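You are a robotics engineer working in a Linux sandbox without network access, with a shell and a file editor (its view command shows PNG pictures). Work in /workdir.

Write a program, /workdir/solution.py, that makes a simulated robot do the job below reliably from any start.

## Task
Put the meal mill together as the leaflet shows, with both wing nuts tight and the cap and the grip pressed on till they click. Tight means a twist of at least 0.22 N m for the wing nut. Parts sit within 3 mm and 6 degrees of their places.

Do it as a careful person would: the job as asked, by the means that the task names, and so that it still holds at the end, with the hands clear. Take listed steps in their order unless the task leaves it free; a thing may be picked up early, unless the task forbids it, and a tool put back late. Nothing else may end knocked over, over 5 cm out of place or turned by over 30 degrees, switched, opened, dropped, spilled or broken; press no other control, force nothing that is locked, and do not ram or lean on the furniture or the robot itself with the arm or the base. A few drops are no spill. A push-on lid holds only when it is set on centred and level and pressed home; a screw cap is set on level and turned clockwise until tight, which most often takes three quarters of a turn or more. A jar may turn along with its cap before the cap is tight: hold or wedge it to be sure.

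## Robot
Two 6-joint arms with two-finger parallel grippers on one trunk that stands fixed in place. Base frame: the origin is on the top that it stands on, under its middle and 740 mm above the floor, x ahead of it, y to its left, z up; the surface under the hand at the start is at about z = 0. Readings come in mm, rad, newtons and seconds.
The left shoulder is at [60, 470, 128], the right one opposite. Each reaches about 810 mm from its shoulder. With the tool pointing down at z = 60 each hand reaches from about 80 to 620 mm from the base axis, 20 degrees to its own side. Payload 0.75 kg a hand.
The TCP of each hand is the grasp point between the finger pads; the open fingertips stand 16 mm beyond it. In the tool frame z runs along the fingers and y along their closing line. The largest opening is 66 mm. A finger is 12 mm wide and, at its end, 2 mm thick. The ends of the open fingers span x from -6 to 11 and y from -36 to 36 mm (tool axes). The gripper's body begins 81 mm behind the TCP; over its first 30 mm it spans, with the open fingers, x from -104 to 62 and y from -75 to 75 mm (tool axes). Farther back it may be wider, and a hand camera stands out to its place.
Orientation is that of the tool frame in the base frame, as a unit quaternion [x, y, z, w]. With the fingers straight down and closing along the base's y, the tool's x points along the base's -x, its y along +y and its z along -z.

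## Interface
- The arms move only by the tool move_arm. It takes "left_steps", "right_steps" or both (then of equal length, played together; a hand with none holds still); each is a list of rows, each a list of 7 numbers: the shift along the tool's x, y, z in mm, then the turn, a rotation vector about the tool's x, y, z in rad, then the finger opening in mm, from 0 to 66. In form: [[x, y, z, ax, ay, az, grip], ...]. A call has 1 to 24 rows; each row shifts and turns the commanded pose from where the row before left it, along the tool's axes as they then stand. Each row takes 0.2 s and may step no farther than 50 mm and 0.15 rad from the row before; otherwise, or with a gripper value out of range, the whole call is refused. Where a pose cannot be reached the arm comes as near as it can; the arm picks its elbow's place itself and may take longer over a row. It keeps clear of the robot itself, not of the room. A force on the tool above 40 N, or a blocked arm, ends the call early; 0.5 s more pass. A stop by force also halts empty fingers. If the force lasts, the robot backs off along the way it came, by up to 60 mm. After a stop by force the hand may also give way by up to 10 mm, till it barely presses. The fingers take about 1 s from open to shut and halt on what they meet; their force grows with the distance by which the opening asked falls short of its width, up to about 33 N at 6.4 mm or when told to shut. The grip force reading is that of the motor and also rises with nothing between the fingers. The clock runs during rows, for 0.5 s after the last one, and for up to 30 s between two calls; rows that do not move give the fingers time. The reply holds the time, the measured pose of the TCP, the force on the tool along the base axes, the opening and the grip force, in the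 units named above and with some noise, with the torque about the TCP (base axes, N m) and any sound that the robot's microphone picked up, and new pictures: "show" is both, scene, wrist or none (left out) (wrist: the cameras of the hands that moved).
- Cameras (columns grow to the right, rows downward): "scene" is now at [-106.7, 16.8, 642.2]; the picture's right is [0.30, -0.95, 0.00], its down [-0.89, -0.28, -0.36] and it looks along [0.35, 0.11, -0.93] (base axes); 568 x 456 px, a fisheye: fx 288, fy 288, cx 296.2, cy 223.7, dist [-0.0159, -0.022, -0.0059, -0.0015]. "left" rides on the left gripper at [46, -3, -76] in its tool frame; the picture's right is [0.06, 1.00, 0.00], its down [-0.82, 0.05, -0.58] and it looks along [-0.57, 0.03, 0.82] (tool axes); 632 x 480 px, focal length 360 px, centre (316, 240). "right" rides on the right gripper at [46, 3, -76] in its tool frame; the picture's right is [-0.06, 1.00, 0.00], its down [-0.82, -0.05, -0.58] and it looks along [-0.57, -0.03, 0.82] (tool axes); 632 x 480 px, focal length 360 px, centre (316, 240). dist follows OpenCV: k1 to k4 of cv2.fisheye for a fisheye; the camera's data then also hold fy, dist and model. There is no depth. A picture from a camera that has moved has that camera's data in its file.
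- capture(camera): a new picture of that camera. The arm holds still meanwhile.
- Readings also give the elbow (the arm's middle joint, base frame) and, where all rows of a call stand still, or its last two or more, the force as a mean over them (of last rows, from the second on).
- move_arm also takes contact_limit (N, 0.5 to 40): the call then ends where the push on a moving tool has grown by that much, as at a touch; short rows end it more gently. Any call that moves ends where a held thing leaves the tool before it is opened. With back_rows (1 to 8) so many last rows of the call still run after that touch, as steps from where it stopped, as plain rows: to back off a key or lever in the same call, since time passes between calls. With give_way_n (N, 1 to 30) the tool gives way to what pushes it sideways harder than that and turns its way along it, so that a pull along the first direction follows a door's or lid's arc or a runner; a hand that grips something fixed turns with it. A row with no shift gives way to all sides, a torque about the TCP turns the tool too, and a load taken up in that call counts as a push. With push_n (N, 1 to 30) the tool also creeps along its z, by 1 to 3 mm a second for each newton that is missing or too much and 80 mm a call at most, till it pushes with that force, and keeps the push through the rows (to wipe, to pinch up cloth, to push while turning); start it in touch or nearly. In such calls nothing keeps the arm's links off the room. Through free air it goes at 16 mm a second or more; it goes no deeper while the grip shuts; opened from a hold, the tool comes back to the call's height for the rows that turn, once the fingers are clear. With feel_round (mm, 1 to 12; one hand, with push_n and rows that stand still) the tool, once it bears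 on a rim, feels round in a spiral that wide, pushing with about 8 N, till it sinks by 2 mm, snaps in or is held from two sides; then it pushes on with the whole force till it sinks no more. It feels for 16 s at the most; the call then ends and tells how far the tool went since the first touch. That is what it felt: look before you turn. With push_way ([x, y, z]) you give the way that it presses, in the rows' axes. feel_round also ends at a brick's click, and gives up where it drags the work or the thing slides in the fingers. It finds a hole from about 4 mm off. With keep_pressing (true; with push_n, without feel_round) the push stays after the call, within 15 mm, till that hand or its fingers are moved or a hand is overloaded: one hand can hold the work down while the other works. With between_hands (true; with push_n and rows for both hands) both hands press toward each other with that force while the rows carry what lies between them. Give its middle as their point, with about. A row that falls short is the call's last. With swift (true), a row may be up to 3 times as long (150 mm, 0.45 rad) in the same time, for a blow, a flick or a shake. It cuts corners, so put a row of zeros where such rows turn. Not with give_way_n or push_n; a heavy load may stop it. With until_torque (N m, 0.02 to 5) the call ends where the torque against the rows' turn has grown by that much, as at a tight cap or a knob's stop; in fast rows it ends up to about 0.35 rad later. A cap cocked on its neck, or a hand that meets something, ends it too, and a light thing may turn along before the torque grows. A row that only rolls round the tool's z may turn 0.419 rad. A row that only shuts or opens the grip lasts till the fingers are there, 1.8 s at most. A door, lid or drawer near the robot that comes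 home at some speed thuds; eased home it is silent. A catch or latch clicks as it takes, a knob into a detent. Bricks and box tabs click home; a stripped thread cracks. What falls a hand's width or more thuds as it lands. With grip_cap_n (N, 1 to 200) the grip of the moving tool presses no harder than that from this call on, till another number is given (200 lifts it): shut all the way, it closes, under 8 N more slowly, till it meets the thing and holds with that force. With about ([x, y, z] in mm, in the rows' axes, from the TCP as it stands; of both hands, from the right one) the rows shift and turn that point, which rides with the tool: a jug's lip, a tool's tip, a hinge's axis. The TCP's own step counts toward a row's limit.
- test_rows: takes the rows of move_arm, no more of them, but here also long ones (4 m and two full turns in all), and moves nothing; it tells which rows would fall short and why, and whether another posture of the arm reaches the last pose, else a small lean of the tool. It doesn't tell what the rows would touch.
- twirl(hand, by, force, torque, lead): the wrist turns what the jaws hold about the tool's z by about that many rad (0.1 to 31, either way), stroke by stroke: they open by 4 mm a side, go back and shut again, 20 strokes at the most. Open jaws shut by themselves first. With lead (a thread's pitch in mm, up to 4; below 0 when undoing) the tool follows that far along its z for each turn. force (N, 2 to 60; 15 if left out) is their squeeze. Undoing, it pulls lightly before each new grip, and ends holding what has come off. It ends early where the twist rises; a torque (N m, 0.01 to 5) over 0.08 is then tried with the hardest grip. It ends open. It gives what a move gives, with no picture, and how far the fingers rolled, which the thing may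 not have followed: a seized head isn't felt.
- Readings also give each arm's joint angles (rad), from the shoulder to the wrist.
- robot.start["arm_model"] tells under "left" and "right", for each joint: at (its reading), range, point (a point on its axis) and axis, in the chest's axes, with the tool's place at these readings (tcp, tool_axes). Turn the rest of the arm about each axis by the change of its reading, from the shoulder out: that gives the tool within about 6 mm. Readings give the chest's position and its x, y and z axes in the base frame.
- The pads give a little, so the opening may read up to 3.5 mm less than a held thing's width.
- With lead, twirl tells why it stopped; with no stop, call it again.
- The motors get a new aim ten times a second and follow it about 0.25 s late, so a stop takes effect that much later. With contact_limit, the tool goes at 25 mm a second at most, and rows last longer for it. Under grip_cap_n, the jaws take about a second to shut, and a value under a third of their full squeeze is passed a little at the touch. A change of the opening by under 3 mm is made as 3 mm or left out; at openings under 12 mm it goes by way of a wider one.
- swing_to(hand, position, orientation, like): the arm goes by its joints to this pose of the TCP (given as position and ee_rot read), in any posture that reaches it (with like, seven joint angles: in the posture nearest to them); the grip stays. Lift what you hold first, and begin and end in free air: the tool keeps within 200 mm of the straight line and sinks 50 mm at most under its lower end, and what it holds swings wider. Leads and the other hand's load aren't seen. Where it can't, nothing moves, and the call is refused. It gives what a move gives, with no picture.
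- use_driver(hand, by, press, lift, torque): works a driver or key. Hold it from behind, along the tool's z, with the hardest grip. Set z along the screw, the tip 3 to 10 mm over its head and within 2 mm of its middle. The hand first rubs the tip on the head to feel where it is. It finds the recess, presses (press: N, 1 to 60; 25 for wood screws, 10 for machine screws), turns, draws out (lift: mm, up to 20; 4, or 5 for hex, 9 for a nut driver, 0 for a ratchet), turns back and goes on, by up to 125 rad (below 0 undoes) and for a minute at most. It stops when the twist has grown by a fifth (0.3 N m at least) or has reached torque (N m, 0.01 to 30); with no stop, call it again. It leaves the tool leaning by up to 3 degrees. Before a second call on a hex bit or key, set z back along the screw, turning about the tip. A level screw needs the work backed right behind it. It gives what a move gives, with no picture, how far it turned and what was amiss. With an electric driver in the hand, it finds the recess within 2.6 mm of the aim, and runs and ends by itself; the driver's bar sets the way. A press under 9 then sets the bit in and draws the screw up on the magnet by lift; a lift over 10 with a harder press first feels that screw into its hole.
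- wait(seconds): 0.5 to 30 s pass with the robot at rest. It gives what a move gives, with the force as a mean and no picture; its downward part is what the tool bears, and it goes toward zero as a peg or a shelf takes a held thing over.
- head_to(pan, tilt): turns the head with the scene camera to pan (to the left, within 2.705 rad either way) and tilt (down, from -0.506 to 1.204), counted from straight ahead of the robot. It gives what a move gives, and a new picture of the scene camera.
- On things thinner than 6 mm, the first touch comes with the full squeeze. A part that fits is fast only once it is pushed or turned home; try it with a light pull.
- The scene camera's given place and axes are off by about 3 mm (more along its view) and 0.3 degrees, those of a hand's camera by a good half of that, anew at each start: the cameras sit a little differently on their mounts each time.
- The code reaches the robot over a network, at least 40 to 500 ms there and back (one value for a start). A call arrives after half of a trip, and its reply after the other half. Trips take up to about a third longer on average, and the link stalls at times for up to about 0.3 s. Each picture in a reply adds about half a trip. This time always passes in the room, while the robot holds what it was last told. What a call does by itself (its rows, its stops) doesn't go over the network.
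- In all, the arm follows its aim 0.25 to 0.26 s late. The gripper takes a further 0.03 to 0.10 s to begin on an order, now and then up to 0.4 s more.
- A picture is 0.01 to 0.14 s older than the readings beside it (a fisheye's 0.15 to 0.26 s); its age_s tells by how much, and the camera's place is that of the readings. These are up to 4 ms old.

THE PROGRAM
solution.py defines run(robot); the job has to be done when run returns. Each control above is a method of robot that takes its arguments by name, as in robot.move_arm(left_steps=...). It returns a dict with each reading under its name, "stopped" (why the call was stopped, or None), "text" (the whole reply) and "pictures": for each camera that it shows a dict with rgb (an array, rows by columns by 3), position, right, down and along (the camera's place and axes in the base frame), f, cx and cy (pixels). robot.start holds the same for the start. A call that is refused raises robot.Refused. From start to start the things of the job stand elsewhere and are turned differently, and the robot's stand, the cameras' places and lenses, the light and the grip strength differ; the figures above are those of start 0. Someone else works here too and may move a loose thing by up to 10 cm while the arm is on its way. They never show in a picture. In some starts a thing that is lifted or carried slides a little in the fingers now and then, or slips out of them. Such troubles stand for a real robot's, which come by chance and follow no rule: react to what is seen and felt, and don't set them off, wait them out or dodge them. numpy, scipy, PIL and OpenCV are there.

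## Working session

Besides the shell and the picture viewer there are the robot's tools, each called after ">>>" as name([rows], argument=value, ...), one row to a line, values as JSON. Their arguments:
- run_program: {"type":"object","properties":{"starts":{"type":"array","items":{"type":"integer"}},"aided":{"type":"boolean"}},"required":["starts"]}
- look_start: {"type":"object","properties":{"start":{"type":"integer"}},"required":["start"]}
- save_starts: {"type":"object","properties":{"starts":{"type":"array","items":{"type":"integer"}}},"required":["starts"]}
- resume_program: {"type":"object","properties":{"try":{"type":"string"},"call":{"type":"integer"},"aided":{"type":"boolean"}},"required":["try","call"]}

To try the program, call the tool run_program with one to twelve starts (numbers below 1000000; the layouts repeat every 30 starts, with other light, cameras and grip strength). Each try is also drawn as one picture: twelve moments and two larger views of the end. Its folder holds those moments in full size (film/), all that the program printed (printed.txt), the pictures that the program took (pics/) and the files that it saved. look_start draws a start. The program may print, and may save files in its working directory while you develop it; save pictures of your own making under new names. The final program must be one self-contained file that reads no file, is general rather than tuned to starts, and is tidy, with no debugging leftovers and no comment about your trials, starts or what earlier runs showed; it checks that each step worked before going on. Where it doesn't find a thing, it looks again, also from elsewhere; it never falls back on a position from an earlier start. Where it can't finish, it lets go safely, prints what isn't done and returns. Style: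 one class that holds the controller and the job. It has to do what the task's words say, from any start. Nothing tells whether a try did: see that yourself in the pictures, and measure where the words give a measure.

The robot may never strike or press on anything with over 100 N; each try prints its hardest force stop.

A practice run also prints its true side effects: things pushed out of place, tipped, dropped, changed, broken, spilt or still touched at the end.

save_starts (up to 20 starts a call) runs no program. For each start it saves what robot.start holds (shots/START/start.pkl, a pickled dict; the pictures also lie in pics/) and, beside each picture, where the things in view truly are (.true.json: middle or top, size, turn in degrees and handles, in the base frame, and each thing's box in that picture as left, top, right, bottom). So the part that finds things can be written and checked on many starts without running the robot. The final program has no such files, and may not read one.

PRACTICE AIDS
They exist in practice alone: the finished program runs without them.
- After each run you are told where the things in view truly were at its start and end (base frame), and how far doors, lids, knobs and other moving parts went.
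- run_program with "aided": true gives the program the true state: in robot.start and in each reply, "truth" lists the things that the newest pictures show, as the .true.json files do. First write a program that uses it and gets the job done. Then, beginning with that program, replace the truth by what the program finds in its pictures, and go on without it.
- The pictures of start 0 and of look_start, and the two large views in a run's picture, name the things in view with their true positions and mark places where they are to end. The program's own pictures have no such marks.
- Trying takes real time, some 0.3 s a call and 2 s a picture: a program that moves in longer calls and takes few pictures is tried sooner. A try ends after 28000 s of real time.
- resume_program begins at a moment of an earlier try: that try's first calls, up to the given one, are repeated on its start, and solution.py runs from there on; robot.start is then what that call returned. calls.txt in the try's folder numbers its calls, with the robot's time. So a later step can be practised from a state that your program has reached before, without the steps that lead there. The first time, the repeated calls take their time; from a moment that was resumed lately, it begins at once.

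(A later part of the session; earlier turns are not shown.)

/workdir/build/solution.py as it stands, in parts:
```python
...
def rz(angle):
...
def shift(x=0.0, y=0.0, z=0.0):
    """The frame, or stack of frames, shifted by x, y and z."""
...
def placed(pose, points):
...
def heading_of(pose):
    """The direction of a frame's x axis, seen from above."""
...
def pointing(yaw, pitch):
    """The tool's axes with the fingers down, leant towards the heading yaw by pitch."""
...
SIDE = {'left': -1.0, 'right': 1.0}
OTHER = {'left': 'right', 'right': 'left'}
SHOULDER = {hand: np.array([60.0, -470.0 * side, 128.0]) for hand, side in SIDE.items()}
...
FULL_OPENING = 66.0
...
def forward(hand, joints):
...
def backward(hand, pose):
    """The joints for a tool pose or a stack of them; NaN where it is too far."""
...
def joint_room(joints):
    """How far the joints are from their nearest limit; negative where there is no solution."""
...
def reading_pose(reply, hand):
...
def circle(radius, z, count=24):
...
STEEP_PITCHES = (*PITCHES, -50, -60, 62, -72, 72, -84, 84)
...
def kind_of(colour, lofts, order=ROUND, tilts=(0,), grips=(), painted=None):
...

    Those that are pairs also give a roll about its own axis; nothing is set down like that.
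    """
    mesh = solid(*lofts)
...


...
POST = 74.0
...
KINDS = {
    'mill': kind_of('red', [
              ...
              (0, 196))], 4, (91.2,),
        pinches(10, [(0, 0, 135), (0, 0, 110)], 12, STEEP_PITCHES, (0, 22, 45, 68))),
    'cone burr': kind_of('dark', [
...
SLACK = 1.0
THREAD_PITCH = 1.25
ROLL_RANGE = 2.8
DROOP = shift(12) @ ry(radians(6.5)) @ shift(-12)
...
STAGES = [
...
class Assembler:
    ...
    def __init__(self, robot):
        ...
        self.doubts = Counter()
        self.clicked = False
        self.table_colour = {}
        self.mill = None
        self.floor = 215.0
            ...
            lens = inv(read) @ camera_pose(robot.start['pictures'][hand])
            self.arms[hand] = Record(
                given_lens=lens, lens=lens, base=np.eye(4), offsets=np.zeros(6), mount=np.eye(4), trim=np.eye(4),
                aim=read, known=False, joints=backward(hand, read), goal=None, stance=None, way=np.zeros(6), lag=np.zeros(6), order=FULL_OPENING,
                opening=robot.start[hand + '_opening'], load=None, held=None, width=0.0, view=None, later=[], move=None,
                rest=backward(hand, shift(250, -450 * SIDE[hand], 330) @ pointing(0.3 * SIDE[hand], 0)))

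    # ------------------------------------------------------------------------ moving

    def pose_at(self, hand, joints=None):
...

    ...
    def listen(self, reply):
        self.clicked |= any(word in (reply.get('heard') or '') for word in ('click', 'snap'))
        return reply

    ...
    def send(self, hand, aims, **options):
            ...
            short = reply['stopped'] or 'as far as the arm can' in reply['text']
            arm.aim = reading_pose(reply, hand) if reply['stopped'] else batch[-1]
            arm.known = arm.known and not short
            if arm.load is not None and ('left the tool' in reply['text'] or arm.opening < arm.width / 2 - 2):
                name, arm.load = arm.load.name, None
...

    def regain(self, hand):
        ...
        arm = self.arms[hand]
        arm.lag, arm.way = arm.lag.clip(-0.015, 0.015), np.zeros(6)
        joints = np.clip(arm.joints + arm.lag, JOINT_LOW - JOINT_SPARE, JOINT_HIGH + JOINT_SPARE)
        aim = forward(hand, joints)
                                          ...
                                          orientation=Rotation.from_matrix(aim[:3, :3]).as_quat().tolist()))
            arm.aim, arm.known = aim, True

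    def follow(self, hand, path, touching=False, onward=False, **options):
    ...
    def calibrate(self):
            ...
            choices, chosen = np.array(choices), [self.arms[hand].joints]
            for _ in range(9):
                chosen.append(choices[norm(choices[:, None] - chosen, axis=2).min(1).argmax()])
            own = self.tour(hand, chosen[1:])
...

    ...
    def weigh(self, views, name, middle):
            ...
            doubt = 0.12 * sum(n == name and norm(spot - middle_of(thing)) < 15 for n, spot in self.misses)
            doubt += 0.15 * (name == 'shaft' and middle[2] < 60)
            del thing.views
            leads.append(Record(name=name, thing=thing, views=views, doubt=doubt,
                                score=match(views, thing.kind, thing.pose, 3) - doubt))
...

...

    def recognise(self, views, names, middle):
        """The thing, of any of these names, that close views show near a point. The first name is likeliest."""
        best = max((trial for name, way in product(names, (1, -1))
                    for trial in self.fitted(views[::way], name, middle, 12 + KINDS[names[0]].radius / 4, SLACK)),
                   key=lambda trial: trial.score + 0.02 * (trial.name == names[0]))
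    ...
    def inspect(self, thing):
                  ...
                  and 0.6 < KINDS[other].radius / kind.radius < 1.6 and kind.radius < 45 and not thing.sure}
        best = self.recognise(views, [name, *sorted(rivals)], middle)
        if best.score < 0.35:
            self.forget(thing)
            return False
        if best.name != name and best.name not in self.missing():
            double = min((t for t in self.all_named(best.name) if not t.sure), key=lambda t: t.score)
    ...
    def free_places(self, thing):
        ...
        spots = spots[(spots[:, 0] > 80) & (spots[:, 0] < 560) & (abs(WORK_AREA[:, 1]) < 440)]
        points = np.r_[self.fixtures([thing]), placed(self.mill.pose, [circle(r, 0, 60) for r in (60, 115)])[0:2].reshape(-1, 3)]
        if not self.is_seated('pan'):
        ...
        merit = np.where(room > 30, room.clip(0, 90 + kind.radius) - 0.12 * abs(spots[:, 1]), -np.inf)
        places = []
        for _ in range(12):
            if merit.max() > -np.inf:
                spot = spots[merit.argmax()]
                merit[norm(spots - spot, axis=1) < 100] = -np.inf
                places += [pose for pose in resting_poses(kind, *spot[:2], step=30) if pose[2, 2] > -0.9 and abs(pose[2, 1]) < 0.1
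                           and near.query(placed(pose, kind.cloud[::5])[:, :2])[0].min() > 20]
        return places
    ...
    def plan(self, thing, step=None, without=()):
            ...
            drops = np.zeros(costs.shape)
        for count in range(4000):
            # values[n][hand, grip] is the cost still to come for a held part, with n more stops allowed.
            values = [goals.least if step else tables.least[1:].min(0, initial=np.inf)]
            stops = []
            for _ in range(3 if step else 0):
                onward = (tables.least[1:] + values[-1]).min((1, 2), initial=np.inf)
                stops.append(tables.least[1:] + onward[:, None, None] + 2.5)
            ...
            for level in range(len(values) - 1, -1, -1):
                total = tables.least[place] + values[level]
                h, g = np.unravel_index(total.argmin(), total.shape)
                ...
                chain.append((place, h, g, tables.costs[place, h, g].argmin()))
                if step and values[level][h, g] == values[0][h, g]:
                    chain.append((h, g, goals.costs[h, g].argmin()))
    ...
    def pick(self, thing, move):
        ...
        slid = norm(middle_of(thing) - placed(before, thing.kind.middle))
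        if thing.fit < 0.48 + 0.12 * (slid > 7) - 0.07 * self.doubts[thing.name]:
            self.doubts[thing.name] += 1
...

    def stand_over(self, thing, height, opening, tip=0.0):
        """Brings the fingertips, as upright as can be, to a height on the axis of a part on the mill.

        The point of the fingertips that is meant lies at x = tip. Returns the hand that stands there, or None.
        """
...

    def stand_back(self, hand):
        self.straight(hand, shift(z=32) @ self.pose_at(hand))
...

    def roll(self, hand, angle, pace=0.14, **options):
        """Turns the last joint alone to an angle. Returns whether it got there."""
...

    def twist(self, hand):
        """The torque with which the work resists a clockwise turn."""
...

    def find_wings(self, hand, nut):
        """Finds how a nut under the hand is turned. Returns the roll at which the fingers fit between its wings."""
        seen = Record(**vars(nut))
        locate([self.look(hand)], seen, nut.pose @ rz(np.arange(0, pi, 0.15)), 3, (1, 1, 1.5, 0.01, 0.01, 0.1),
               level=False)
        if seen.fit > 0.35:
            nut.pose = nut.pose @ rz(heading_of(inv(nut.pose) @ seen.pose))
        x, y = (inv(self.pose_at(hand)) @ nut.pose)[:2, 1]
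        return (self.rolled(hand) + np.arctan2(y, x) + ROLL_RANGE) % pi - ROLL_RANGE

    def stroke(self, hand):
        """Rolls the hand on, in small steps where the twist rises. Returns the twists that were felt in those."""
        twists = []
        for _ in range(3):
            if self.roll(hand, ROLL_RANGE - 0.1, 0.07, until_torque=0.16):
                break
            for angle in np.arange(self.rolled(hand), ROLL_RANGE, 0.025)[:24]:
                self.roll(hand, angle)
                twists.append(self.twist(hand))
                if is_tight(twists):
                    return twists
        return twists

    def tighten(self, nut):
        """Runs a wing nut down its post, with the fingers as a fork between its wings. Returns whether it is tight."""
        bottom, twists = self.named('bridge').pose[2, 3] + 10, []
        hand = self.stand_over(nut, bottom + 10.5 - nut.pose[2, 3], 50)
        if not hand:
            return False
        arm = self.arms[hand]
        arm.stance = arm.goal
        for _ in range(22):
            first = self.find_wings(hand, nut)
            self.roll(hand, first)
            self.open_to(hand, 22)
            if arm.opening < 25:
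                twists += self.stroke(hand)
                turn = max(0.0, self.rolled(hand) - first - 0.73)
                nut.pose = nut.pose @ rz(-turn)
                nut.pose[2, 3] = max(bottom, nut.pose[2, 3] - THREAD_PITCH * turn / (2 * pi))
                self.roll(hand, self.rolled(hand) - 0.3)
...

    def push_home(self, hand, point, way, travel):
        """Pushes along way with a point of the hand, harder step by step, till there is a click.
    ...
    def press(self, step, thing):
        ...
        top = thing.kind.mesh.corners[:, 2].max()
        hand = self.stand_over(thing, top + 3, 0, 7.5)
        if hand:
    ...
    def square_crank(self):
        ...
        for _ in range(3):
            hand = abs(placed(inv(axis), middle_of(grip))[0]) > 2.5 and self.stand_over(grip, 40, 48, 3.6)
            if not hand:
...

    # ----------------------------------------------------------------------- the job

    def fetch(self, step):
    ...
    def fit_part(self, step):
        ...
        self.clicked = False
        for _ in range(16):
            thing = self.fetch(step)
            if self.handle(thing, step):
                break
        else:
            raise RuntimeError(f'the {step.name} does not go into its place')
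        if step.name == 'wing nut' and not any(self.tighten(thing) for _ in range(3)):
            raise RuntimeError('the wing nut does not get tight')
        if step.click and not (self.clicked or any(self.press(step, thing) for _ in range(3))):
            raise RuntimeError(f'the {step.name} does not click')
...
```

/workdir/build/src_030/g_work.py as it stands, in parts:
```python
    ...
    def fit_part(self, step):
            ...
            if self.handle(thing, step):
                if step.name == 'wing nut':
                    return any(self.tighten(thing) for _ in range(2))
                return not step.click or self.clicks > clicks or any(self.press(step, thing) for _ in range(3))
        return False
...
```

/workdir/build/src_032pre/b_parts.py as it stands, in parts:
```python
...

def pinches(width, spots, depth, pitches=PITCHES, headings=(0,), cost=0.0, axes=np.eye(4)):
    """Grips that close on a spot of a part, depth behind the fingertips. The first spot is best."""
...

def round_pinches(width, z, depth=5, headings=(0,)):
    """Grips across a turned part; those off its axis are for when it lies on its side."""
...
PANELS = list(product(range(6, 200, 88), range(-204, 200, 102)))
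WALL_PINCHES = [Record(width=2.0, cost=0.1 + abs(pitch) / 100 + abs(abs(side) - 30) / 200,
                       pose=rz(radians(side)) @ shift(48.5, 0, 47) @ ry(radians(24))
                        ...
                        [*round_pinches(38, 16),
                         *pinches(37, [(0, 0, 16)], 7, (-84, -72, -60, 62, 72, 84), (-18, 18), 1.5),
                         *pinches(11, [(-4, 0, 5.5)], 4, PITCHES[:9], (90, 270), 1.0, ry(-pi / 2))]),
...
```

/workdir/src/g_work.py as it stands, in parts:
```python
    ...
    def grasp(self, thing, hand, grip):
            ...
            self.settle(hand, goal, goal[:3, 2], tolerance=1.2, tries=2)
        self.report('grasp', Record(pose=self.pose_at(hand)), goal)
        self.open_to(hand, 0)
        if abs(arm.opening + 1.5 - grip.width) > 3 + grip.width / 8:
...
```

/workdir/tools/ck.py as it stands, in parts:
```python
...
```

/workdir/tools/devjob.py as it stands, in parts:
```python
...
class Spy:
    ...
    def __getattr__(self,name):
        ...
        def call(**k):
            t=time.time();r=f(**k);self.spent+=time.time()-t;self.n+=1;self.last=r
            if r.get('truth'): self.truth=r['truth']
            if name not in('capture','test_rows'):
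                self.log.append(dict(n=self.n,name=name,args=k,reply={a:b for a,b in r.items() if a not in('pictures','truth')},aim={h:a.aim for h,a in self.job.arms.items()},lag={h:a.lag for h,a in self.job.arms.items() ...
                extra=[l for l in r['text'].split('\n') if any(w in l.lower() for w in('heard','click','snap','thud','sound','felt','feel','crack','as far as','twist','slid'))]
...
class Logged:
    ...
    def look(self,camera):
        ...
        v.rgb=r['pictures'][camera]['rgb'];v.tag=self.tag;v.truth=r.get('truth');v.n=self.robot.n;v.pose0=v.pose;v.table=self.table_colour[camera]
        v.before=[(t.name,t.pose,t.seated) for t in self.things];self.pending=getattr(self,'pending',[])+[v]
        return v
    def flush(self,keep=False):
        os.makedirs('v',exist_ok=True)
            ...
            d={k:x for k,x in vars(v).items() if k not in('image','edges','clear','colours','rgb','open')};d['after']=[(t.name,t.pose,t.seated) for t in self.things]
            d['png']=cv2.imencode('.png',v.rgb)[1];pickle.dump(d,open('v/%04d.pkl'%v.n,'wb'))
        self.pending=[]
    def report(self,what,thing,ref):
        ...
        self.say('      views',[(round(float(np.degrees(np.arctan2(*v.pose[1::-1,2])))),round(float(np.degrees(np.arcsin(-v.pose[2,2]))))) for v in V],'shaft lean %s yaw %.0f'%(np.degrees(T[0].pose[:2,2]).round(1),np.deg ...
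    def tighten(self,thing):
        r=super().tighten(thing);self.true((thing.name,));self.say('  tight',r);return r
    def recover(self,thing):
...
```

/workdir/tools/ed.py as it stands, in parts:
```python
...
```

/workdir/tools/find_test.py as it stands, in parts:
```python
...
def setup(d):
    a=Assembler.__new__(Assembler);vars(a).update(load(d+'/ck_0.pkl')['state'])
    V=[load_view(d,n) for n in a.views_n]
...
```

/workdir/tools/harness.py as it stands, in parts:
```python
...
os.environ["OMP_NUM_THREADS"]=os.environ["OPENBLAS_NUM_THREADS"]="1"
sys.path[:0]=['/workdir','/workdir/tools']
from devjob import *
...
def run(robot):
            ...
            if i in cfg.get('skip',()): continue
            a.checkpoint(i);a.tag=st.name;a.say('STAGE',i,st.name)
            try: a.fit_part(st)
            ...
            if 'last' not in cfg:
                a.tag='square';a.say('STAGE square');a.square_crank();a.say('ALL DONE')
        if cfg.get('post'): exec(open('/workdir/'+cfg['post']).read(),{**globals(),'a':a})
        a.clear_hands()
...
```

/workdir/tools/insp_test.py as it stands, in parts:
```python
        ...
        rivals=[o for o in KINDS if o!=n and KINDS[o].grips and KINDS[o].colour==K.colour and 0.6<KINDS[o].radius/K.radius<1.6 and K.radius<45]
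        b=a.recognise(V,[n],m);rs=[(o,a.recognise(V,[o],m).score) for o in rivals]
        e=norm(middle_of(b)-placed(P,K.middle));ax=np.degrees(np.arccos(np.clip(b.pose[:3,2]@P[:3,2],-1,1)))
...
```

```bash
cd /workdir && cat > /tmp/e2.py <<'EOF'
import sys; sys.path.insert(0,'/workdir/tools')
from ed import *
# ---- 3 gap spacer
sub('e_look','''            doubt += 0.15 * (name == 'shaft' and middle[2] < 60)
''','''            doubt += 0.15 * (name == 'shaft' and middle[2] < 60)
            doubt -= 0.1 * any(radius < 25 and norm(middle_of(t) - middle) < 100 for t in self.all_named('board'))
''')
sub('e_look','''    def recognise(self, views, names, middle):''','''    def recognise(self, views, names, middle, reach):''')
sub('e_look','''name, middle, 12 + KINDS[names[0]].radius / 4, SLACK)),''','''name, middle, reach, SLACK)),''')
sub('e_look','''        best = self.recognise(views, [name, *sorted(rivals)], middle)
        if best.score < 0.35:
            self.forget(thing)
            return False
''','''        for reach in np.array([12, 36]) + kind.radius / 4:
            best = self.recognise(views, [name, *sorted(rivals)], middle, reach)
            if best.score > 0.35:
                break
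        known = [t for t in self.loose_parts(thing) if norm(middle_of(t) - middle_of(best)) < 8]
        if best.score < 0.35 or any(t.sure or t.name == best.name for t in known):
            self.forget(thing)
            return False
''')
sub('g_work','''        for _ in range(9):
            spare =''','''        for _ in range(12):
            spare =''')
# ---- 4 planner
sub('f_plan','''                places += [pose for pose in resting_poses(kind, *spot[:2], step=30) if pose[2, 2] > -0.9 and abs(pose[2, 1]) < 0.1
                           and near.query(placed(pose, kind.cloud[::5])[:, :2])[0].min() > 20]''',
'''                places += [pose for pose in resting_poses(kind, *spot[:2], step=30, rests=steady)
                           if near.query(placed(pose, kind.cloud[::5])[:, :2])[0].min() > 20]''')
sub('f_plan','''        places = []
''','''        steady = [rest for rest in kind.rests if rest[2, 2] > -0.9 and (kind.order != 2 or abs(rest[2, 0]) < 0.99)]
        places = []
''')
sub('f_plan','''        points = np.r_[self.fixtures([thing]), placed(self.mill.pose, [circle(r, 0, 60) for r in (60, 115)])[0:2].reshape(-1, 3)]''',
'''        points = np.concatenate([self.fixtures([thing]), *placed(self.mill.pose, [circle(r, 0, 60) for r in (60, 115)])])''')
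sub('f_plan','''        for count in range(4000):
            # values[n][hand, grip] is the cost still to come for a held part, with n more stops allowed.
            values = [goals.least if step else tables.least[1:].min(0, initial=np.inf)]''',
'''        # How a square hole is turned can't be seen while its part lies on its side.
        keyed = step and step.name in ('cone burr', 'worm')
        blind = np.array([np.inf if keyed and place[2, 2] < 0.9 else 0.0 for place in places])[:, None, None]
        for count in range(4000):
            # values[n][place, hand, grip] is the cost still to come for a part just taken up, with n more stops.
            values = [blind + (goals.least if step else tables.least[1:].min(0, initial=np.inf))]''')
sub('f_plan','''onward = (tables.least[1:] + values[-1]).min((1, 2), initial=np.inf)''','''onward = (tables.least + values[-1])[1:].min((1, 2), initial=np.inf)''')
sub('f_plan','''total = tables.least[place] + values[level]''','''total = tables.least[place] + values[level][place]''')
sub('f_plan','''values[level][h, g] == values[0][h, g]''','''values[level][place, h, g] == values[0][place, h, g]''')
sub('b_parts','''    Those that are pairs also give a roll about its own axis; nothing is set down like that.
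''','''    A tilt that is a pair also gives a roll about the thing's own axis.
''')
# ---- 6 shaft
sub('b_parts','''        pinches(10, [(0, 0, 135), (0, 0, 110)], 12, STEEP_PITCHES, (0, 22, 45, 68))),''',
'''        [*pinches(10, [(0, 0, 135), (0, 0, 110)], 12, STEEP_PITCHES, (0, 22, 45, 68)),
         *pinches(10, [(0, 0, 105)], 3.5, (-84, -72, -60, -44, 46, 62, 72, 84), cost=1.0)]),''')
sub('g_work','''        if thing.fit < 0.48 + 0.12 * (slid > 7) - 0.07 * self.doubts[thing.name]:''','''        if thing.name != 'shaft' and thing.fit < 0.48 + 0.12 * (slid > 7) - 0.07 * self.doubts[thing.name]:''')
# ---- 8 stops
sub('d_job','''            arm.aim = reading_pose(reply, hand) if reply['stopped'] else batch[-1]
            arm.known = arm.known and not short
''','''            arm.aim, arm.known = batch[-1], arm.known and not short
            if reply['stopped']:
                # From a stop till its next swing, the robot makes up for the arm's sag by itself.
                arm.aim, arm.borne = reading_pose(reply, hand), arm.borne + arm.lag
                arm.lag, arm.way = np.zeros((2, 6))
''')
sub('d_job','''        arm.lag, arm.way = arm.lag.clip(-0.015, 0.015), np.zeros(6)
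        joints = np.clip(arm.joints + arm.lag,''','''        lag = np.clip(arm.lag + arm.borne, -0.015, 0.015)
        joints = np.clip(arm.joints + lag,''')
sub('d_job','''            arm.aim, arm.known = aim, True
''','''            arm.aim, arm.known, arm.lag = aim, True, lag
            arm.borne, arm.way = np.zeros((2, 6))
''')
cut('d_job','''            self.arms[hand] = Record(''','''    # ------------------------------------------------------------------------ moving''','''            self.arms[hand] = Record(
                given_lens=lens, lens=lens, base=np.eye(4), offsets=np.zeros(6), mount=np.eye(4), trim=np.eye(4),
                aim=read, known=False, joints=backward(hand, read), goal=None, stance=None, later=[],
                way=np.zeros(6), lag=np.zeros(6), borne=np.zeros(6), view=None, move=None,
                order=FULL_OPENING, opening=robot.start[hand + '_opening'], load=None, held=None, width=0.0,
                rest=backward(hand, shift(250, -450 * SIDE[hand], 330) @ pointing(0.3 * SIDE[hand], 0)))

''')
# ---- 9 pan
sub('d_job','''        self.clicked |= any(word in (reply.get('heard') or '') for word in ('click', 'snap'))
''','''        heard = reply.get('heard') or ''
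        self.clicked |= 'click' in heard or 'snap' in heard
        self.jolted |= 'thud' in heard
''')
sub('d_job','''        self.clicked = False
''','''        self.clicked = False
        self.jolted = False
''')
sub('g_work','''    # ----------------------------------------------------------------------- the job
''','''    def check_pan(self):
        """Looks whether the pan, which lies loose in the mill, is still home, and pushes it back if not."""
        step, pan = STAGES[0], self.named('pan')
        seat, points = self.seat_of(step), self.fixtures([pan])
        ways = sorted(((self.seat_cost(hand, step, seat, grip, points)[0] + grip.cost, hand, grip) for hand in SIDE
                       for grip in pan.kind.grips if grip.pose[1, 3] < -25), key=lambda way: way[0])
        for _, hand, grip in [way for way in ways if way[0] < np.inf][:3]:
            arm, move = self.arms[hand], Record(hand=hand, grip=grip, goal=np.eye(4))
            arm.order, arm.later = grip.width + 14, [seat @ grip.pose]
            self.park(OTHER[hand])
            if self.travel(hand, self.joints_for(hand, pan.pose @ grip.pose @ shift(z=15 - grip.run_up))):
                pan.seated = False
                error = self.seat_error(step, move, pan, 1)
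                pan.seated = True
                if error < 2 or pan.fit < 0.45:
                    break
                if self.grasp(pan, hand, grip):
                    with suppress(InterruptedError):
                        self.advance(step, move, -step.beyond, 5)
                    self.release(hand, grip)
        pan.pose, self.jolted = seat, False

    # ----------------------------------------------------------------------- the job
''')
sub('g_work','''        for _ in range(16):
            thing = self.fetch(step)
''','''        for _ in range(16):
            if self.jolted and self.is_seated('pan'):
                self.check_pan()
            thing = self.fetch(step)
''')
# ---- 7 nuts
cut('g_work','''    def stand_over(self''','''    def stand_back(self''','''    def stand_over(self, thing, base, spot, opening):
        """Brings the fingertips, as upright as can be, over a part on the mill and to a spot in the frame of base.

        Returns the hand that stands there, or None.
        """
        point = placed(base.pose, spot)
        for lean, hand in product(range(0, 41, 2), sorted(SIDE, key=lambda hand: norm(SHOULDER[hand] - point))):
            axes = pointing(np.arctan2(*(point - SHOULDER[hand])[1::-1]), radians(lean)) @ shift(-tip, 0, -16)
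            poses = shift(*point) @ shift(z=np.array([0, 32])) @ axes
            if joint_room(self.joints_for(hand, poses)).min() > 0.04:
                break
        else:
            return None
        self.park(OTHER[hand])
        self.arms[hand].order = FULL_OPENING
        if not self.travel(hand, self.joints_for(hand, poses[1])):
            return None
        self.arms[hand].later = [pose @ rz(roll) for pose in poses for roll in np.linspace(-2.8, 2.8, 9)]
        self.sight(hand, point, thing)
        self.open_to(hand, opening)
        goal = shift(*placed(base.pose, spot)) @ axes
        miss = self.settle(hand, goal, tolerance=0.8)
        self.report('over lean %d miss %.1f' % (lean, miss), Record(pose=self.pose_at(hand)), goal)
        if miss > 2.5:
            self.stand_back(hand)
            return None
        return hand

'''.replace('spot, opening):','spot, opening, tip=0.0):').replace('''        Returns the hand that''','''        The point of the fingertips that is meant lies at x = tip. Returns the hand that'''))
cut('g_work','''    def roll(self''','''    def twist(self''','''    def roll(self, hand, angle, pace=0.14, ease=0.0, **options):
        """Turns the last joint to an angle. Returns whether it got there.

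        The other joints are meanwhile taken back towards their stance, by the share ease.
        """
        arm = self.arms[hand]
        first = backward(hand, arm.aim)
        change = np.append(ease * (arm.stance - arm.joints)[:5].clip(-0.02, 0.02), SIDE[hand] * angle - first[5])
        path = np.linspace(first, first + change, int(abs(change).max() / pace) + 2)[1:]
        return self.send(hand, forward(hand, path), **options)

''')
cut('g_work','''    def find_wings(self''','''    def push_home(self''','''    def find_wings(self, hand, nut):
        """Finds how a nut under the hand is turned. Returns the roll at which the fingers fit between its wings."""
        seen = Record(**vars(nut))
        locate([self.look(hand)], seen, nut.pose @ rz(np.arange(0, pi, 0.15)), 3, (1, 1, 1.5, 0.01, 0.01, 0.1),
               level=False)
        self.report('wings', seen, nut.pose)
        if seen.fit > 0.35:
            self.note_turn(nut, pi / 2 - (heading_of(inv(nut.pose) @ seen.pose) + pi / 2) % pi)
        x, y = (inv(self.pose_at(hand)) @ nut.pose)[:2, 1]
        return (self.rolled(hand) + np.arctan2(y, x) + ROLL_RANGE) % pi - ROLL_RANGE

    def note_turn(self, nut, turn):
        """Notes that a nut has gone on down its thread by this angle."""
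        nut.pose, nut.turned = nut.pose @ rz(-turn), nut.turned + turn
        nut.pose[2, 3] = max(BRIDGE_TOP, nut.pose[2, 3] - THREAD_PITCH * turn / (2 * pi))

    def stroke(self, hand, last):
        """Rolls the hand on to an angle, in small steps where the twist rises. Returns the twists felt in those."""
        twists = []
        for _ in range(3):
            if self.roll(hand, last, 0.07, until_torque=0.16):
                break
            for angle in np.arange(self.rolled(hand), last + 0.1, 0.025)[:24]:
                self.roll(hand, angle)
                twists.append(self.twist(hand))
                if is_tight(twists):
                    return twists
        return twists

    def screw(self, nut, most):
        """Runs a wing nut down its post, with the fingers as a fork between its wings.

        Returns whether it is tight, or has been turned by the angle most.
        """
        side = np.sign(placed(inv(self.mill.pose), nut.pose[:3, 3])[1])
        hand = self.stand_over(nut, self.mill, (0, side * POST, BRIDGE_TOP + 6.5), 50)
        if not hand:
            return False
        arm, twists = self.arms[hand], []
        arm.stance = arm.goal
        for _ in range(20):
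            first = self.find_wings(hand, nut)
            self.roll(hand, first, ease=0.7)
            self.open_to(hand, 22)
            if arm.opening < 25:
                twists += self.stroke(hand, min(ROLL_RANGE - 0.1, first + FORK_PLAY + most - nut.turned + 0.2))
                self.note_turn(nut, max(0.0, self.rolled(hand) - first - FORK_PLAY))
                self.report('stroke %.2f..%.2f twist %.2f %s turns %.2f' % (first, self.rolled(hand), self.twist(hand), np.round(twists, 2), nut.turned / 2 / pi), Record(pose=self.pose_at(hand)), self.pose_at(hand, np.append(arm.stance[:5], arm.joints[5])))
                self.roll(hand, self.rolled(hand) - 0.3)
            self.open_to(hand, 50)
            self.peek(hand, nut)
            if is_tight(twists) or nut.turned > most:
                break
        self.stand_back(hand)
        views = self.sight(hand, middle_of(nut), nut, 1)
        locate(views, nut, nut.pose @ rz(np.arange(0, pi, 0.15)), 4, (0.5, 0.5, 3, 0.02, 0.02, 0.1), level=False)
        self.report('nut %.1f over its bottom' % (nut.pose[2, 3] - BRIDGE_TOP), nut, nut.pose)
        return (is_tight(twists) or nut.turned > most) and nut.pose[2, 3] < BRIDGE_TOP + 3.5

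    def fasten(self, nut):
        """Screws a wing nut on. The first stays a little loose till the second is tight, to keep the bridge level."""
        nut.turned = 0.0
        others = [other for other in self.all_named(nut.name) if other.seated and other is not nut]
        if not others:
            self.screw(nut, SNUG_TURN)
        elif not all(any(self.screw(each, np.inf) for _ in range(3)) for each in (nut, *others)):
            raise RuntimeError('a wing nut does not get tight')

''')
sub('g_work','''self.stand_over(thing, top + 3, 0, 7.5)''','''self.stand_over(thing, thing, (0, 0, top + 3), 0, 7.5)''')
sub('g_work','''self.stand_over(grip, 40, 48, 3.6)''','''self.stand_over(grip, grip, (0, 0, 40), 48, 3.6)''')
sub('g_work','''        if step.name == 'wing nut' and not any(self.tighten(thing) for _ in range(3)):
            raise RuntimeError('the wing nut does not get tight')
''','''        if step.name == 'wing nut':
            self.fasten(thing)
''')
sub('d_job','''THREAD_PITCH = 1.25
''','''BRIDGE_TOP = 194.7
THREAD_PITCH = 1.25
SNUG_TURN = 5.75 * 2 * pi
FORK_PLAY = 0.73
''')
sub('tools/devjob.py','''    def tighten(self,thing):
        r=super().tighten(thing);self.true((thing.name,));self.say('  tight',r);return r''','''    def screw(self,thing,most):
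        r=super().screw(thing,most);self.true((thing.name,'bridge'));self.say('  tight',r,'most',most);return r
    def check_pan(self):
        self.say('  CHECK PAN');super().check_pan();self.true(('pan',))''')
sub('tools/devjob.py','''            t=time.time();r=f(**k)''','''            if self.n>getattr(self,'limit',1e9): self.limit+=60;raise RuntimeError('call limit')
            t=time.time();r=f(**k)''')
sub('tools/harness.py','''a.say('STAGE',i,st.name)''','''a.say('STAGE',i,st.name);a.robot.limit=a.robot.n+(600 if i in(10,11) else 400)''')
sub('tools/harness.py','''        if cfg.get('post')''','''        a.robot.limit=a.robot.n+200
        if cfg.get('post')''')
sub('tools/harness.py','''a.tag='square';''','''a.robot.limit=a.robot.n+200;a.tag='square';''')
sub('tools/insp_test.py','''a.recognise(V,[n],m);rs=[(o,a.recognise(V,[o],m).score)''','''a.recognise(V,[n],m,12+K.radius/4);rs=[(o,a.recognise(V,[o],m,12+K.radius/4).score)''')
EOF
python /tmp/e2.py && cp tools/harness.py solution.py && cat tools/plan_test.py && export OMP_NUM_THREADS=1 OPENBLAS_NUM_THREADS=1 && grep -n -A12 " 490 \| 482 " runs/031_start0/log.txt | sed 's/  */ /g' | cut -c1-140 | head -30
```

```text
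from devjob import *
class Fake:
    def __init__(s,r): s.start=r;s.n=0
    def test_rows(s,**k): s.n+=1;return {'text':''}
def pitch_of(g): return round(np.degrees(np.arctan2(-g.pose[2,0],-g.pose[2,2])))
def world(s):
    MM=pickle.load(open('/workdir/mills.pkl','rb'));r=pickle.load(open(f'/workdir/shots/{s}/start.pkl','rb'));a=Assembler(Fake(r))
    for arm in a.arms.values(): arm.joints=arm.rest
    a.floor=0.0;a.mill=Record(name='mill',kind=KINDS['mill'],pose=MM[s],seated=True);a.things=[a.mill,new('tin',MM[s]@shift(268,-490))]
    a.things+=from_truth(truth_things(s));return a
def clear(a,t,out,depth=0):
    m=a.plan(t)
    if m is None:
        b=a.blocker(t,None)
        if b is None or depth>1: out.append('STUCK-'+t.name);return False
        if not clear(a,b,out,depth+1): return False
        return clear(a,t,out,depth+1)
    t.pose=m.goal;out.append('[%s]'%t.name);return True
if __name__=='__main__':
  for s in map(int,sys.argv[1:]):
    a=world(s);out=[];t00=time.time()
    for t in a.misplaced(): clear(a,t,out)
    for st in STAGES:
        l=[t for t in a.things if t.name==st.name and not t.seated]
        if not l: out.append(st.name+':absent');continue
        t=max(l,key=lambda t:t.pose[1,3]*np.sign(st.seat[1,3]));t0=time.time();txt=st.name[:4]+':'
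        for k in range(7):
            m=a.plan(t,st)
            if m is None:
                b=a.blocker(t,st)
                if b is not None and clear(a,b,out): continue
                txt+='NONE';t.pose=a.seat_of(st);break
            txt+='%s%d'%(m.hand[0],pitch_of(m.grip))+('d%d'%m.drop if m.drop>2 else '')+('' if m.final else '>')
            t.pose=a.seat_of(st)@m.goal if m.final else m.goal
            if m.final: break
        if st.name=='shaft': t.pose=a.seat_of(st)@rz(-pi/2)
        t.seated=True
        if os.environ.get('V') or 'NONE' in txt or '>' in txt or time.time()-t0>3: out.append(txt+('(%.0fs)'%(time.time()-t0) if time.time()-t0>3 else ''))
    print(s,a.mill.pose[:2,3].round(),' '.join(out),'%.0fs'%(time.time()-t00),'tests',a.robot.n,flush=True)
160: 482 settled 1.09 d=[0.3 1. 0.5] r=[-0.2 -0.2 0.1] fit 0.63 sc 0.61 open [15.8, 66.0] 
161: 490 hold moved 5.5 d=[ 0.5 8.3 -1.5] r=[22.5 -1.4 0.6] fit 0.63 sc 0.61 open [15.8, 66.0] [490]
162: 490 gate 43/0 short 0.6 d=[ 0.1 7. -42.9] r=[22. -2. 0.7] fit 0.63 sc 0.61 open [15.8, 66.0] 
163- views [(93, 68), (43, 8), (118, 8)] shaft lean [-0. -0.1] yaw 82 trim [ 0.1 0.6 -0.9]
164- 498 sighted d=[-2.5 7.8 5.8] r=[21.6 -2.2 0.7] fit 0.32 sc 0.61 open [15.8, 66.0] [492, 495, 498]
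165- 501 settled 0.52 d=[ 0.4 -0.1 1.9] r=[ 0.1 -0.3 -0.1] fit 0.32 sc 0.61 open [15.8, 66.0] 
166- views [(177, 87), (118, 8), (43, 8)] shaft lean [-0.2 -0. ] yaw 84 trim [ 0.4 0.4 -0.6]
167- 507 sighted d=[-0.9 -1. 0.1] r=[-0.3 0.1 -0.7] fit 0.41 sc 0.61 open [15.8, 66.0] [502, 504, 507]
168- 511 settled 0.45 d=[-0.4 0.3 2.1] r=[ 0.3 0.3 -0.3] fit 0.41 sc 0.61 open [15.8, 66.0] 
169- views [(164, 87), (43, 8), (118, 8)] shaft lean [-0.2 -0. ] yaw 84 trim [ 0. -0.1 -0.5]
170- 517 sighted d=[-0.6 0.3 0.4] r=[ 0.8 0. -0.3] fit 0.38 sc 0.61 open [15.8, 66.0] [512, 514, 517]
171- 521 settled 0.55 d=[ 0.2 -0.6 1. ] r=[-0.1 -0. -0.1] fit 0.38 sc 0.61 open [15.8, 66.0] 
172- 525 hold moved 0.3 d=[-0.1 -0.4 -0.2] r=[-1.1 0.2 -0. ] fit 0.69 sc 0.61 open [15.8, 66.0] [525]
173- 525 gate 43/0 short 40.6 d=[ 0.7 -2.9 -2.9] r=[-0.8 -0.4 -0.2] fit 0.69 sc 0.61 open [15.8, 66.0] 
174- 529 hold moved 0.4 d=[-0.1 -0.5 -0.2] r=[-1.4 0.1 0. ] fit 0.67 sc 0.61 open [15.8, 66.0] [529]
```

```bash
cd /workdir && export OMP_NUM_THREADS=1 OPENBLAS_NUM_THREADS=1 && cat > /tmp/n1.py <<'EOF'
import sys; sys.path[:0]=['/workdir/tools']
from devjob import *
K=KINDS['wing nut']
for r in K.rests: print('rest axis z %.2f'%r[2,3], 'zaxis',r[:3,2].round(2),'y',r[:3,1].round(2),'wing tips',placed(r,[(0,19,16),(0,-19,16),(2,19,20),(2,-19,20),(-2,19,20),(-2,-19,20)])[:,2].round(1))
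rest=K.rests[2]
for depth in (7,6,5.5,5,4):
  for z in (16,14):
    out=[]
    for p in (-84,-78,-72,-66,-60,-50,50,62,68,74,80,84):
        best=-99
        for h in (-18,18):
            g=pinches(37,[(0,0,z)],depth,(p,),(h,))[0]
            for k in (0,pi):
                T=rest@rz(k)@g.pose
                if T[2,2]<0 and abs(T[2,1])<0.1:
                    low=placed(T,HAND_CORNERS)[:,2].min()-abs(T[2,1])*25.5
                    best=max(best,low)
        out.append('%d:%.1f'%(p,best))
    print(depth,z,' '.join(out))
EOF
python /tmp/n1.py; python tools/sight_test.py 031_start0 6 spacer 490 492,495,498 502,504,507 512,514,517 482 2>&1 | tail -8
```

```text
rest axis z 0.00 zaxis [0. 0. 1.] y [0. 1. 0.] wing tips [16. 16. 20. 20. 20. 20.]
rest axis z 8.05 zaxis [1. 0. 0.] y [0. 1. 0.] wing tips [ 8.  8.  6.  6. 10. 10.]
rest axis z 8.03 zaxis [1. 0. 0.] y [-0.    0.95  0.31] wing tips [13.9  2.2 12.   0.3 15.8  4.1]
rest axis z 8.03 zaxis [1. 0. 0.] y [ 0.    0.95 -0.31] wing tips [ 2.2 13.9  0.3 12.   4.1 15.8]
7 16 -84:0.5 -78:0.0 -72:-0.3 -66:-0.6 -60:-0.8 -50:-0.9 50:-0.1 62:-0.2 68:-0.1 74:0.1 80:0.4 84:0.6
7 14 -84:0.5 -78:0.0 -72:-0.3 -66:-0.6 -60:-0.8 -50:-0.9 50:-0.1 62:-0.2 68:-0.1 74:0.1 80:0.4 84:0.6
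6 16 -84:1.5 -78:1.0 -72:0.6 -66:0.3 -60:0.1 -50:-0.1 50:0.7 62:0.7 68:0.9 74:1.1 80:1.4 84:1.6
6 14 -84:1.5 -78:1.0 -72:0.6 -66:0.3 -60:0.1 -50:-0.1 50:0.7 62:0.7 68:0.9 74:1.1 80:1.4 84:1.6
5.5 16 -84:2.0 -78:1.5 -72:1.1 -66:0.8 -60:0.5 -50:0.3 50:1.1 62:1.2 68:1.3 74:1.6 80:1.9 84:2.1
5.5 14 -84:2.0 -78:1.5 -72:1.1 -66:0.8 -60:0.5 -50:0.3 50:1.1 62:1.2 68:1.3 74:1.6 80:1.9 84:2.1
5 16 -84:2.5 -78:2.0 -72:1.6 -66:1.2 -60:1.0 -50:0.7 50:1.4 62:1.6 68:1.8 74:2.0 80:2.4 84:2.6
5 14 -84:2.5 -78:2.0 -72:1.6 -66:1.2 -60:1.0 -50:0.7 50:1.4 62:1.6 68:1.8 74:2.0 80:2.4 84:2.6
4 16 -84:3.5 -78:3.0 -72:2.5 -66:2.1 -60:1.8 -50:1.4 50:2.2 62:2.5 68:2.7 74:3.0 80:3.3 84:3.6
4 14 -84:3.5 -78:3.0 -72:2.5 -66:2.1 -60:1.8 -50:1.4 50:2.2 62:2.5 68:2.7 74:3.0 80:3.3 84:3.6
Traceback (most recent call last):
  File "/workdir/tools/sight_test.py", line 10, in <module>
    a.V=V=[load_view(d,int(n)) for n in spec.split(',')]
           ~~~~~~~~~^^^^^^^^^^
  File "/workdir/tools/devjob.py", line 120, in load_view
    v=Record(**pickle.load(open(f'{run}/v/{n:04d}.pkl','rb')));v.rgb=cv2.imdecode(v.png,1)
                           ~~~~^^^^^^^^^^^^^^^^^^^^^^^^^^^^^
FileNotFoundError: [Errno 2] No such file or directory: '/workdir/runs/031_start0/v/0482.pkl'
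```

```bash
cd /workdir && export OMP_NUM_THREADS=1 OPENBLAS_NUM_THREADS=1 && cat > /tmp/e3.py <<'EOF'
import sys; sys.path.insert(0,'/workdir/tools')
from ed import *
cut('b_parts','def pinches(','def round_pinches','''def pinches(width, spots, depth, pitches=PITCHES, headings=(0,), cost=0.0, axes=np.eye(4), dip=0.0):
    """Grips that close on a spot of a part, depth behind the fingertips. The first spot is best.

    With dip, the fingers are aimed so much deeper, to have their tips on the table.
    """
    return [Record(width=width, cost=cost + 0.3 * rank + abs(pitch) / 100, dip=dip,
                   pose=shift(*spot) @ axes @ pointing(radians(heading), radians(pitch)) @ shift(-3, 0, depth - 16))
            for rank, spot in enumerate(spots) for heading in headings for pitch in pitches]


''')
sub('b_parts','''[Record(width=2.0, cost=''','''[Record(width=2.0, dip=0.0, cost=''')
sub('b_parts','''*pinches(37, [(0, 0, 16)], 7, (-84, -72, -60, 62, 72, 84), (-18, 18), 1.5),''','''*pinches(37, [(0, 0, 16)], 5, (-84, -78, -72, 62, 68, 74, 84), (-18, 18), 1.0, dip=2.5),''')
sub('g_work','''        self.report('grasp', Record(pose=self.pose_at(hand)), goal)
''','''        if grip.dip:
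            self.straight(hand, goal @ shift(z=grip.dip), 1.5, touching=True, onward=True)
        self.report('grasp', Record(pose=self.pose_at(hand)), goal)
''')
EOF
python /tmp/e3.py; python tools/sight_test.py 031_start0 6 spacer 490 492,495,498 502,504,507 512,514,517 2>&1 | tail -8
cat > /tmp/n2.py <<'EOF'
import sys; sys.path[:0]=['/workdir/tools']
from ck import *
for run,ck in (('031_start8',11),('031_start19',11),('031_start0',10),('031_start13',11)):
    a=from_ck(run,ck);st=STAGES[ck]
    for arm in a.arms.values(): arm.borne=np.zeros(6)
    t=max([t for t in a.all_named('wing nut') if not t.seated],key=lambda t:t.pose[1,3]*np.sign(st.seat[1,3]))
    m0=middle_of(t);out=[]
    for yaw in range(0,360,45):
      for r in (2,):
        t.pose=shift(m0[0],m0[1],m0[2]-8.03)@rz(radians(yaw))@t.kind.rests[r]
        t0=time.time();m=a.plan(t,st)
        out.append('NONE' if m is None else '%s%d w%d %s m%d (%.0fs)'%(m.hand[0],pitch_of(m.grip),m.grip.width,'F' if m.final else '',m.moves,time.time()-t0))
    print(run,m0.round(),out)
EOF
python /tmp/n2.py
```

```text
490 2.4s fit 0.58 lean [-0.5  1.3] [0.1 0. ] yaw 1 79 rel err [-0.3 -0.2 -1.6] true tilt 1 0 yaw 67 81 z 52.0 trim [0.6 0.1 0.7]
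492,495,498 4.0s fit 0.71 lean [-0.7  1.2] [-0.  -0.1] yaw 1 79 rel err [-1.4  0.9 -1.9] true tilt 1 0 yaw 67 81 z 52.1 trim [ 1.2  0.5 -0.5]
502,504,507 3.9s fit 0.67 lean [ 1.4 21. ] [-0.1 -0. ] yaw 0 83 rel err [-0.8 -0.2 -1.8] true tilt 23 0 yaw 67 81 z 52.0 trim [0.3 1.2 0.4]
512,514,517 3.5s fit 0.64 lean [ 1.9 20.9] [-0.1  0. ] yaw 1 80 rel err [-0.1 -0.2 -1.6] true tilt 22 0 yaw 68 81 z 52.0 trim [0.1 0.6 0.5]
031_start8 [211.   9.   8.] ['l84 w37 F m1 (0s)', 'l84 w37 F m1 (0s)', 'l-84 w37 F m1 (0s)', 'l84 w37 F m1 (0s)', 'l84 w37 F m1 (0s)', 'l84 w37 F m1 (0s)', 'l84 w37 F m1 (0s)', 'l-84 w37 F m1 (0s)']
031_start19 [380.  91.   8.] ['l-84 w37 F m1 (0s)', 'l-84 w37 F m1 (0s)', 'l-84 w37 F m1 (0s)', 'l-84 w37 F m1 (0s)', 'l-84 w37 F m1 (0s)', 'l-84 w37 F m1 (0s)', 'l-84 w37 F m1 (0s)', 'l84 w37 F m1 (0s)']
031_start0 [352. 436.   8.] ['l84 w37 F m1 (0s)', 'l84 w37 F m1 (0s)', 'l84 w37 F m1 (0s)', 'l84 w37 F m1 (0s)', 'l-84 w37 F m1 (0s)', 'l84 w37 F m1 (0s)', 'l84 w37 F m1 (0s)', 'l84 w37 F m1 (0s)']
031_start13 [223. 170.  10.] ['l-84 w37 F m1 (0s)', 'l-84 w37 F m1 (0s)', 'l-84 w37 F m1 (0s)', 'l-78 w37 F m1 (0s)', 'l-84 w37 F m1 (0s)', 'r62 w37 F m1 (0s)', 'l84 w37 F m1 (0s)', 'l45 w11  m2 (1s)']
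```

```bash
cd /workdir && export OMP_NUM_THREADS=1 OPENBLAS_NUM_THREADS=1 && sed -i "s#load(d+'/ck_0.pkl')\['state'\])#load(d+'/ck_found.pkl')['state'])#" tools/find_test.py && (/usr/bin/time -v python tools/find_test.py 031_start24 031_start0 031_start8 2>&1 | grep -E "BAD|Maximum res|Error|error|File" ) & 
cd /workdir && export OMP_NUM_THREADS=1 OPENBLAS_NUM_THREADS=1 && /usr/bin/time -v python tools/plan_test.py 0 6 24 11 2>&1 | grep -E "^[0-9]|Maximum res|Error|File"; wait; free -m
```

```text
               total        used        free      shared  buff/cache   available
Mem:            3984         382        3418          13         427        3602
Swap:              0           0           0
```

```bash
cd /workdir && export OMP_NUM_THREADS=1 OPENBLAS_NUM_THREADS=1 && cat > /tmp/mem.py <<'EOF'
import sys,resource,runpy
sys.argv=sys.argv[1:];sys.path.insert(0,'/workdir/tools')
runpy.run_path(sys.argv[0],run_name='__main__');print('maxrss',resource.getrusage(resource.RUSAGE_SELF).ru_maxrss//1024)
EOF
(python /tmp/mem.py tools/find_test.py 031_start24 031_start0 031_start8 2>&1 | tail -8 ) & 
python /tmp/mem.py tools/plan_test.py 0 6 24 11 2>&1 | tail; wait
```

```text
0 [340. -27.] cran:l33>r-12 9s tests 6
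6 [290. -79.] [worm] pan:r-12>r-8 10s tests 9
24 [340. -23.] [cone burr] cran:r0>r-12 9s tests 3
11 [336. -28.] [worm] 8s tests 6
maxrss 118
031_start24 28s BAD ['spacer off 5 tilt 0/90 sc 0.37'] EXTRA ['block [246. 159.  13.] 0.70', 'board [261. 305.  10.] 0.68', 'rest [ 411. -253.    6.] 0.00']
/031_start0 23s BAD [] EXTRA ['board [242. 328.  10.] 0.67', 'block [122.  74.  13.] 0.65', 'rest [ 548. -207.    6.] 0.00']
/031_start8 28s BAD ['pan off 8 tilt 0/0 sc 0.57', 'cone burr off 10 tilt 0/0 sc 0.68', 'ring burr off 10 tilt 0/0 sc 0.46', 'worm off 9 tilt 0/0 sc 0.77', 'hopper off 9 tilt 0/0 sc 0.47', 'spacer off 285 tilt 0/0 sc 0.76', 'spacer off 8 tilt 0/0 sc 0.76', 'bridge off 9 tilt 0/0 sc 0.81', 'setting ring off 9 tilt 0/0 sc 0.84', 'crank off 10 tilt 0/0 sc 0.64', 'grip off 7 tilt 87/87 sc 0.62', 'cap off 698 tilt 0/0 sc 0.89'] EXTRA ['block [105. -31.  13.] 0.69', 'board [190. 145.  10.] 0.52', 'rest [ 338. -349.    6.] 0.00', 'spacer [ 229. -393.   10.] 0.53']
maxrss 587
```

```bash
cd /workdir && for s in 0 6 8 13 19 24; do tail -1 runs/031_start$s/log.txt; done; grep CHECKPOINT runs/031_start13/log.txt | cut -c11- | tr '\n' ';'; python - <<'EOF'
import sys; sys.path.insert(0,'/workdir/tools')
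from ed import *
sub('tools/devjob.py',"""pickle.dump(d,open('v/%04d.pkl'%v.n,'wb'))
""","""pickle.dump(d,open('v/%04d.pkl'%v.n,'wb'));del v.rgb
""")
sub('tools/devjob.py',"""self.pending=getattr(self,'pending',[])+[v]
""","""self.pending=getattr(self,'pending',[])+[v]
        if self.tag=='prepare': self.flush()
""")
sub('tools/devjob.py',"""{a:b for a,b in r.items() if a not in('pictures','truth')}""","""{a:b for a,b in r.items() if a not in('pictures','truth') and (a!='text' or r['stopped'] or r.get('heard'))}""")
EOF
grep -n "text" tools/calls.py tools/hist.py; cat tools/hist.py
```

```text
CHECKPOINT end call 2085 real 6393 (robot 5952) clock 5628
CHECKPOINT end call 303 real 915 (robot 726) clock 794
CHECKPOINT end call 1473 real 3738 (robot 3351) clock 3150
CHECKPOINT end call 1544 real 4697 (robot 4379) clock 3930
CHECKPOINT end call 1589 real 4351 (robot 4040) clock 3660
CHECKPOINT end call 1754 real 4458 (robot 4025) clock 3668
 found call 72 real 293 (robot 182) clock 190; 0 call 93 real 367 (robot 248) clock 270; 1 call 130 real 449 (robot 325) clock 343; 2 call 169 real 553 (robot 422) clock 430; 3 call 267 real 792 (robot 639) clock 633; 4 call 354 real 1039 (robot 868) clock 807; 5 call 391 real 1139 (robot 959) clock 894; 6 call 435 real 1266 (robot 1069) clock 993; 7 call 475 real 1372 (robot 1167) clock 1080; 8 call 541 real 1493 (robot 1279) clock 1192; 9 call 585 real 1604 (robot 1381) clock 1285; 10 call 632 real 1707 (robot 1475) clock 1378; 11 call 828 real 2303 (robot 2055) clock 1891; 12 call 1435 real 4411 (robot 4129) clock 3655; 13 call 1476 real 4511 (robot 4222) clock 3731; end call 1544 real 4697 (robot 4379) clock 3930;tools/calls.py:9:        print(c['n'],len(c['args'][h+'_steps']),'p',P[:3,3].round(1),'aim-p',(c['aim'][h]-P)[:3,3].round(1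),'F',np.round(r[h+'_wrist_force']),'q',q.round(2),'lag',(c['lag'][h]*1e3).round().astype(int),'o',r[h+'_opening'],(r['stopped'] or '')[:0]+('STOP' if r['stopped'] else '')+('FAR' if 'as far as' in r['text'] else ''))
"hist.py run name : when the true pose of a thing changed"
import sys,glob,pickle,numpy as np
sys.path[:0]=['/workdir/tools']
import devjob
for d in sorted(glob.glob('/workdir/runs/%s*'%sys.argv[1])):
    last=None;out=[]
    for f in sorted(glob.glob(d+'/v/*.pkl')):
        v=pickle.load(open(f,'rb'));T=v.get('truth')
        if isinstance(T,dict): T=T['things']
        for t in T or []:
            if t['name']==sys.argv[2]:
                c=(*np.round(t['centre']).astype(int).tolist(),int(t['yaw']),int(t['tilt']))
                if last is None or np.abs(np.subtract(c,last)).max()>float(sys.argv[3]): out.append('%d%s:%s'%(v['n'],v['tag'][:4],c));last=c
    print(d[-11:],' '.join(out[-int(sys.argv[4]) if len(sys.argv)>4 else 0:]).replace(', ',','))
```

```bash
cd /workdir && sed -i "s/in r\['text'\]/in r.get('text','')/" tools/calls.py && cp -r src build/src_032 && python tools/build.py 2>&1 | tail -3
```

```text
BAD CALL line 392 lathe
unused in aim_at {'miss'}
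lines 2474 long [396, 406, 546, 924, 1014, 1372, 1619, 2308, 2468]
```

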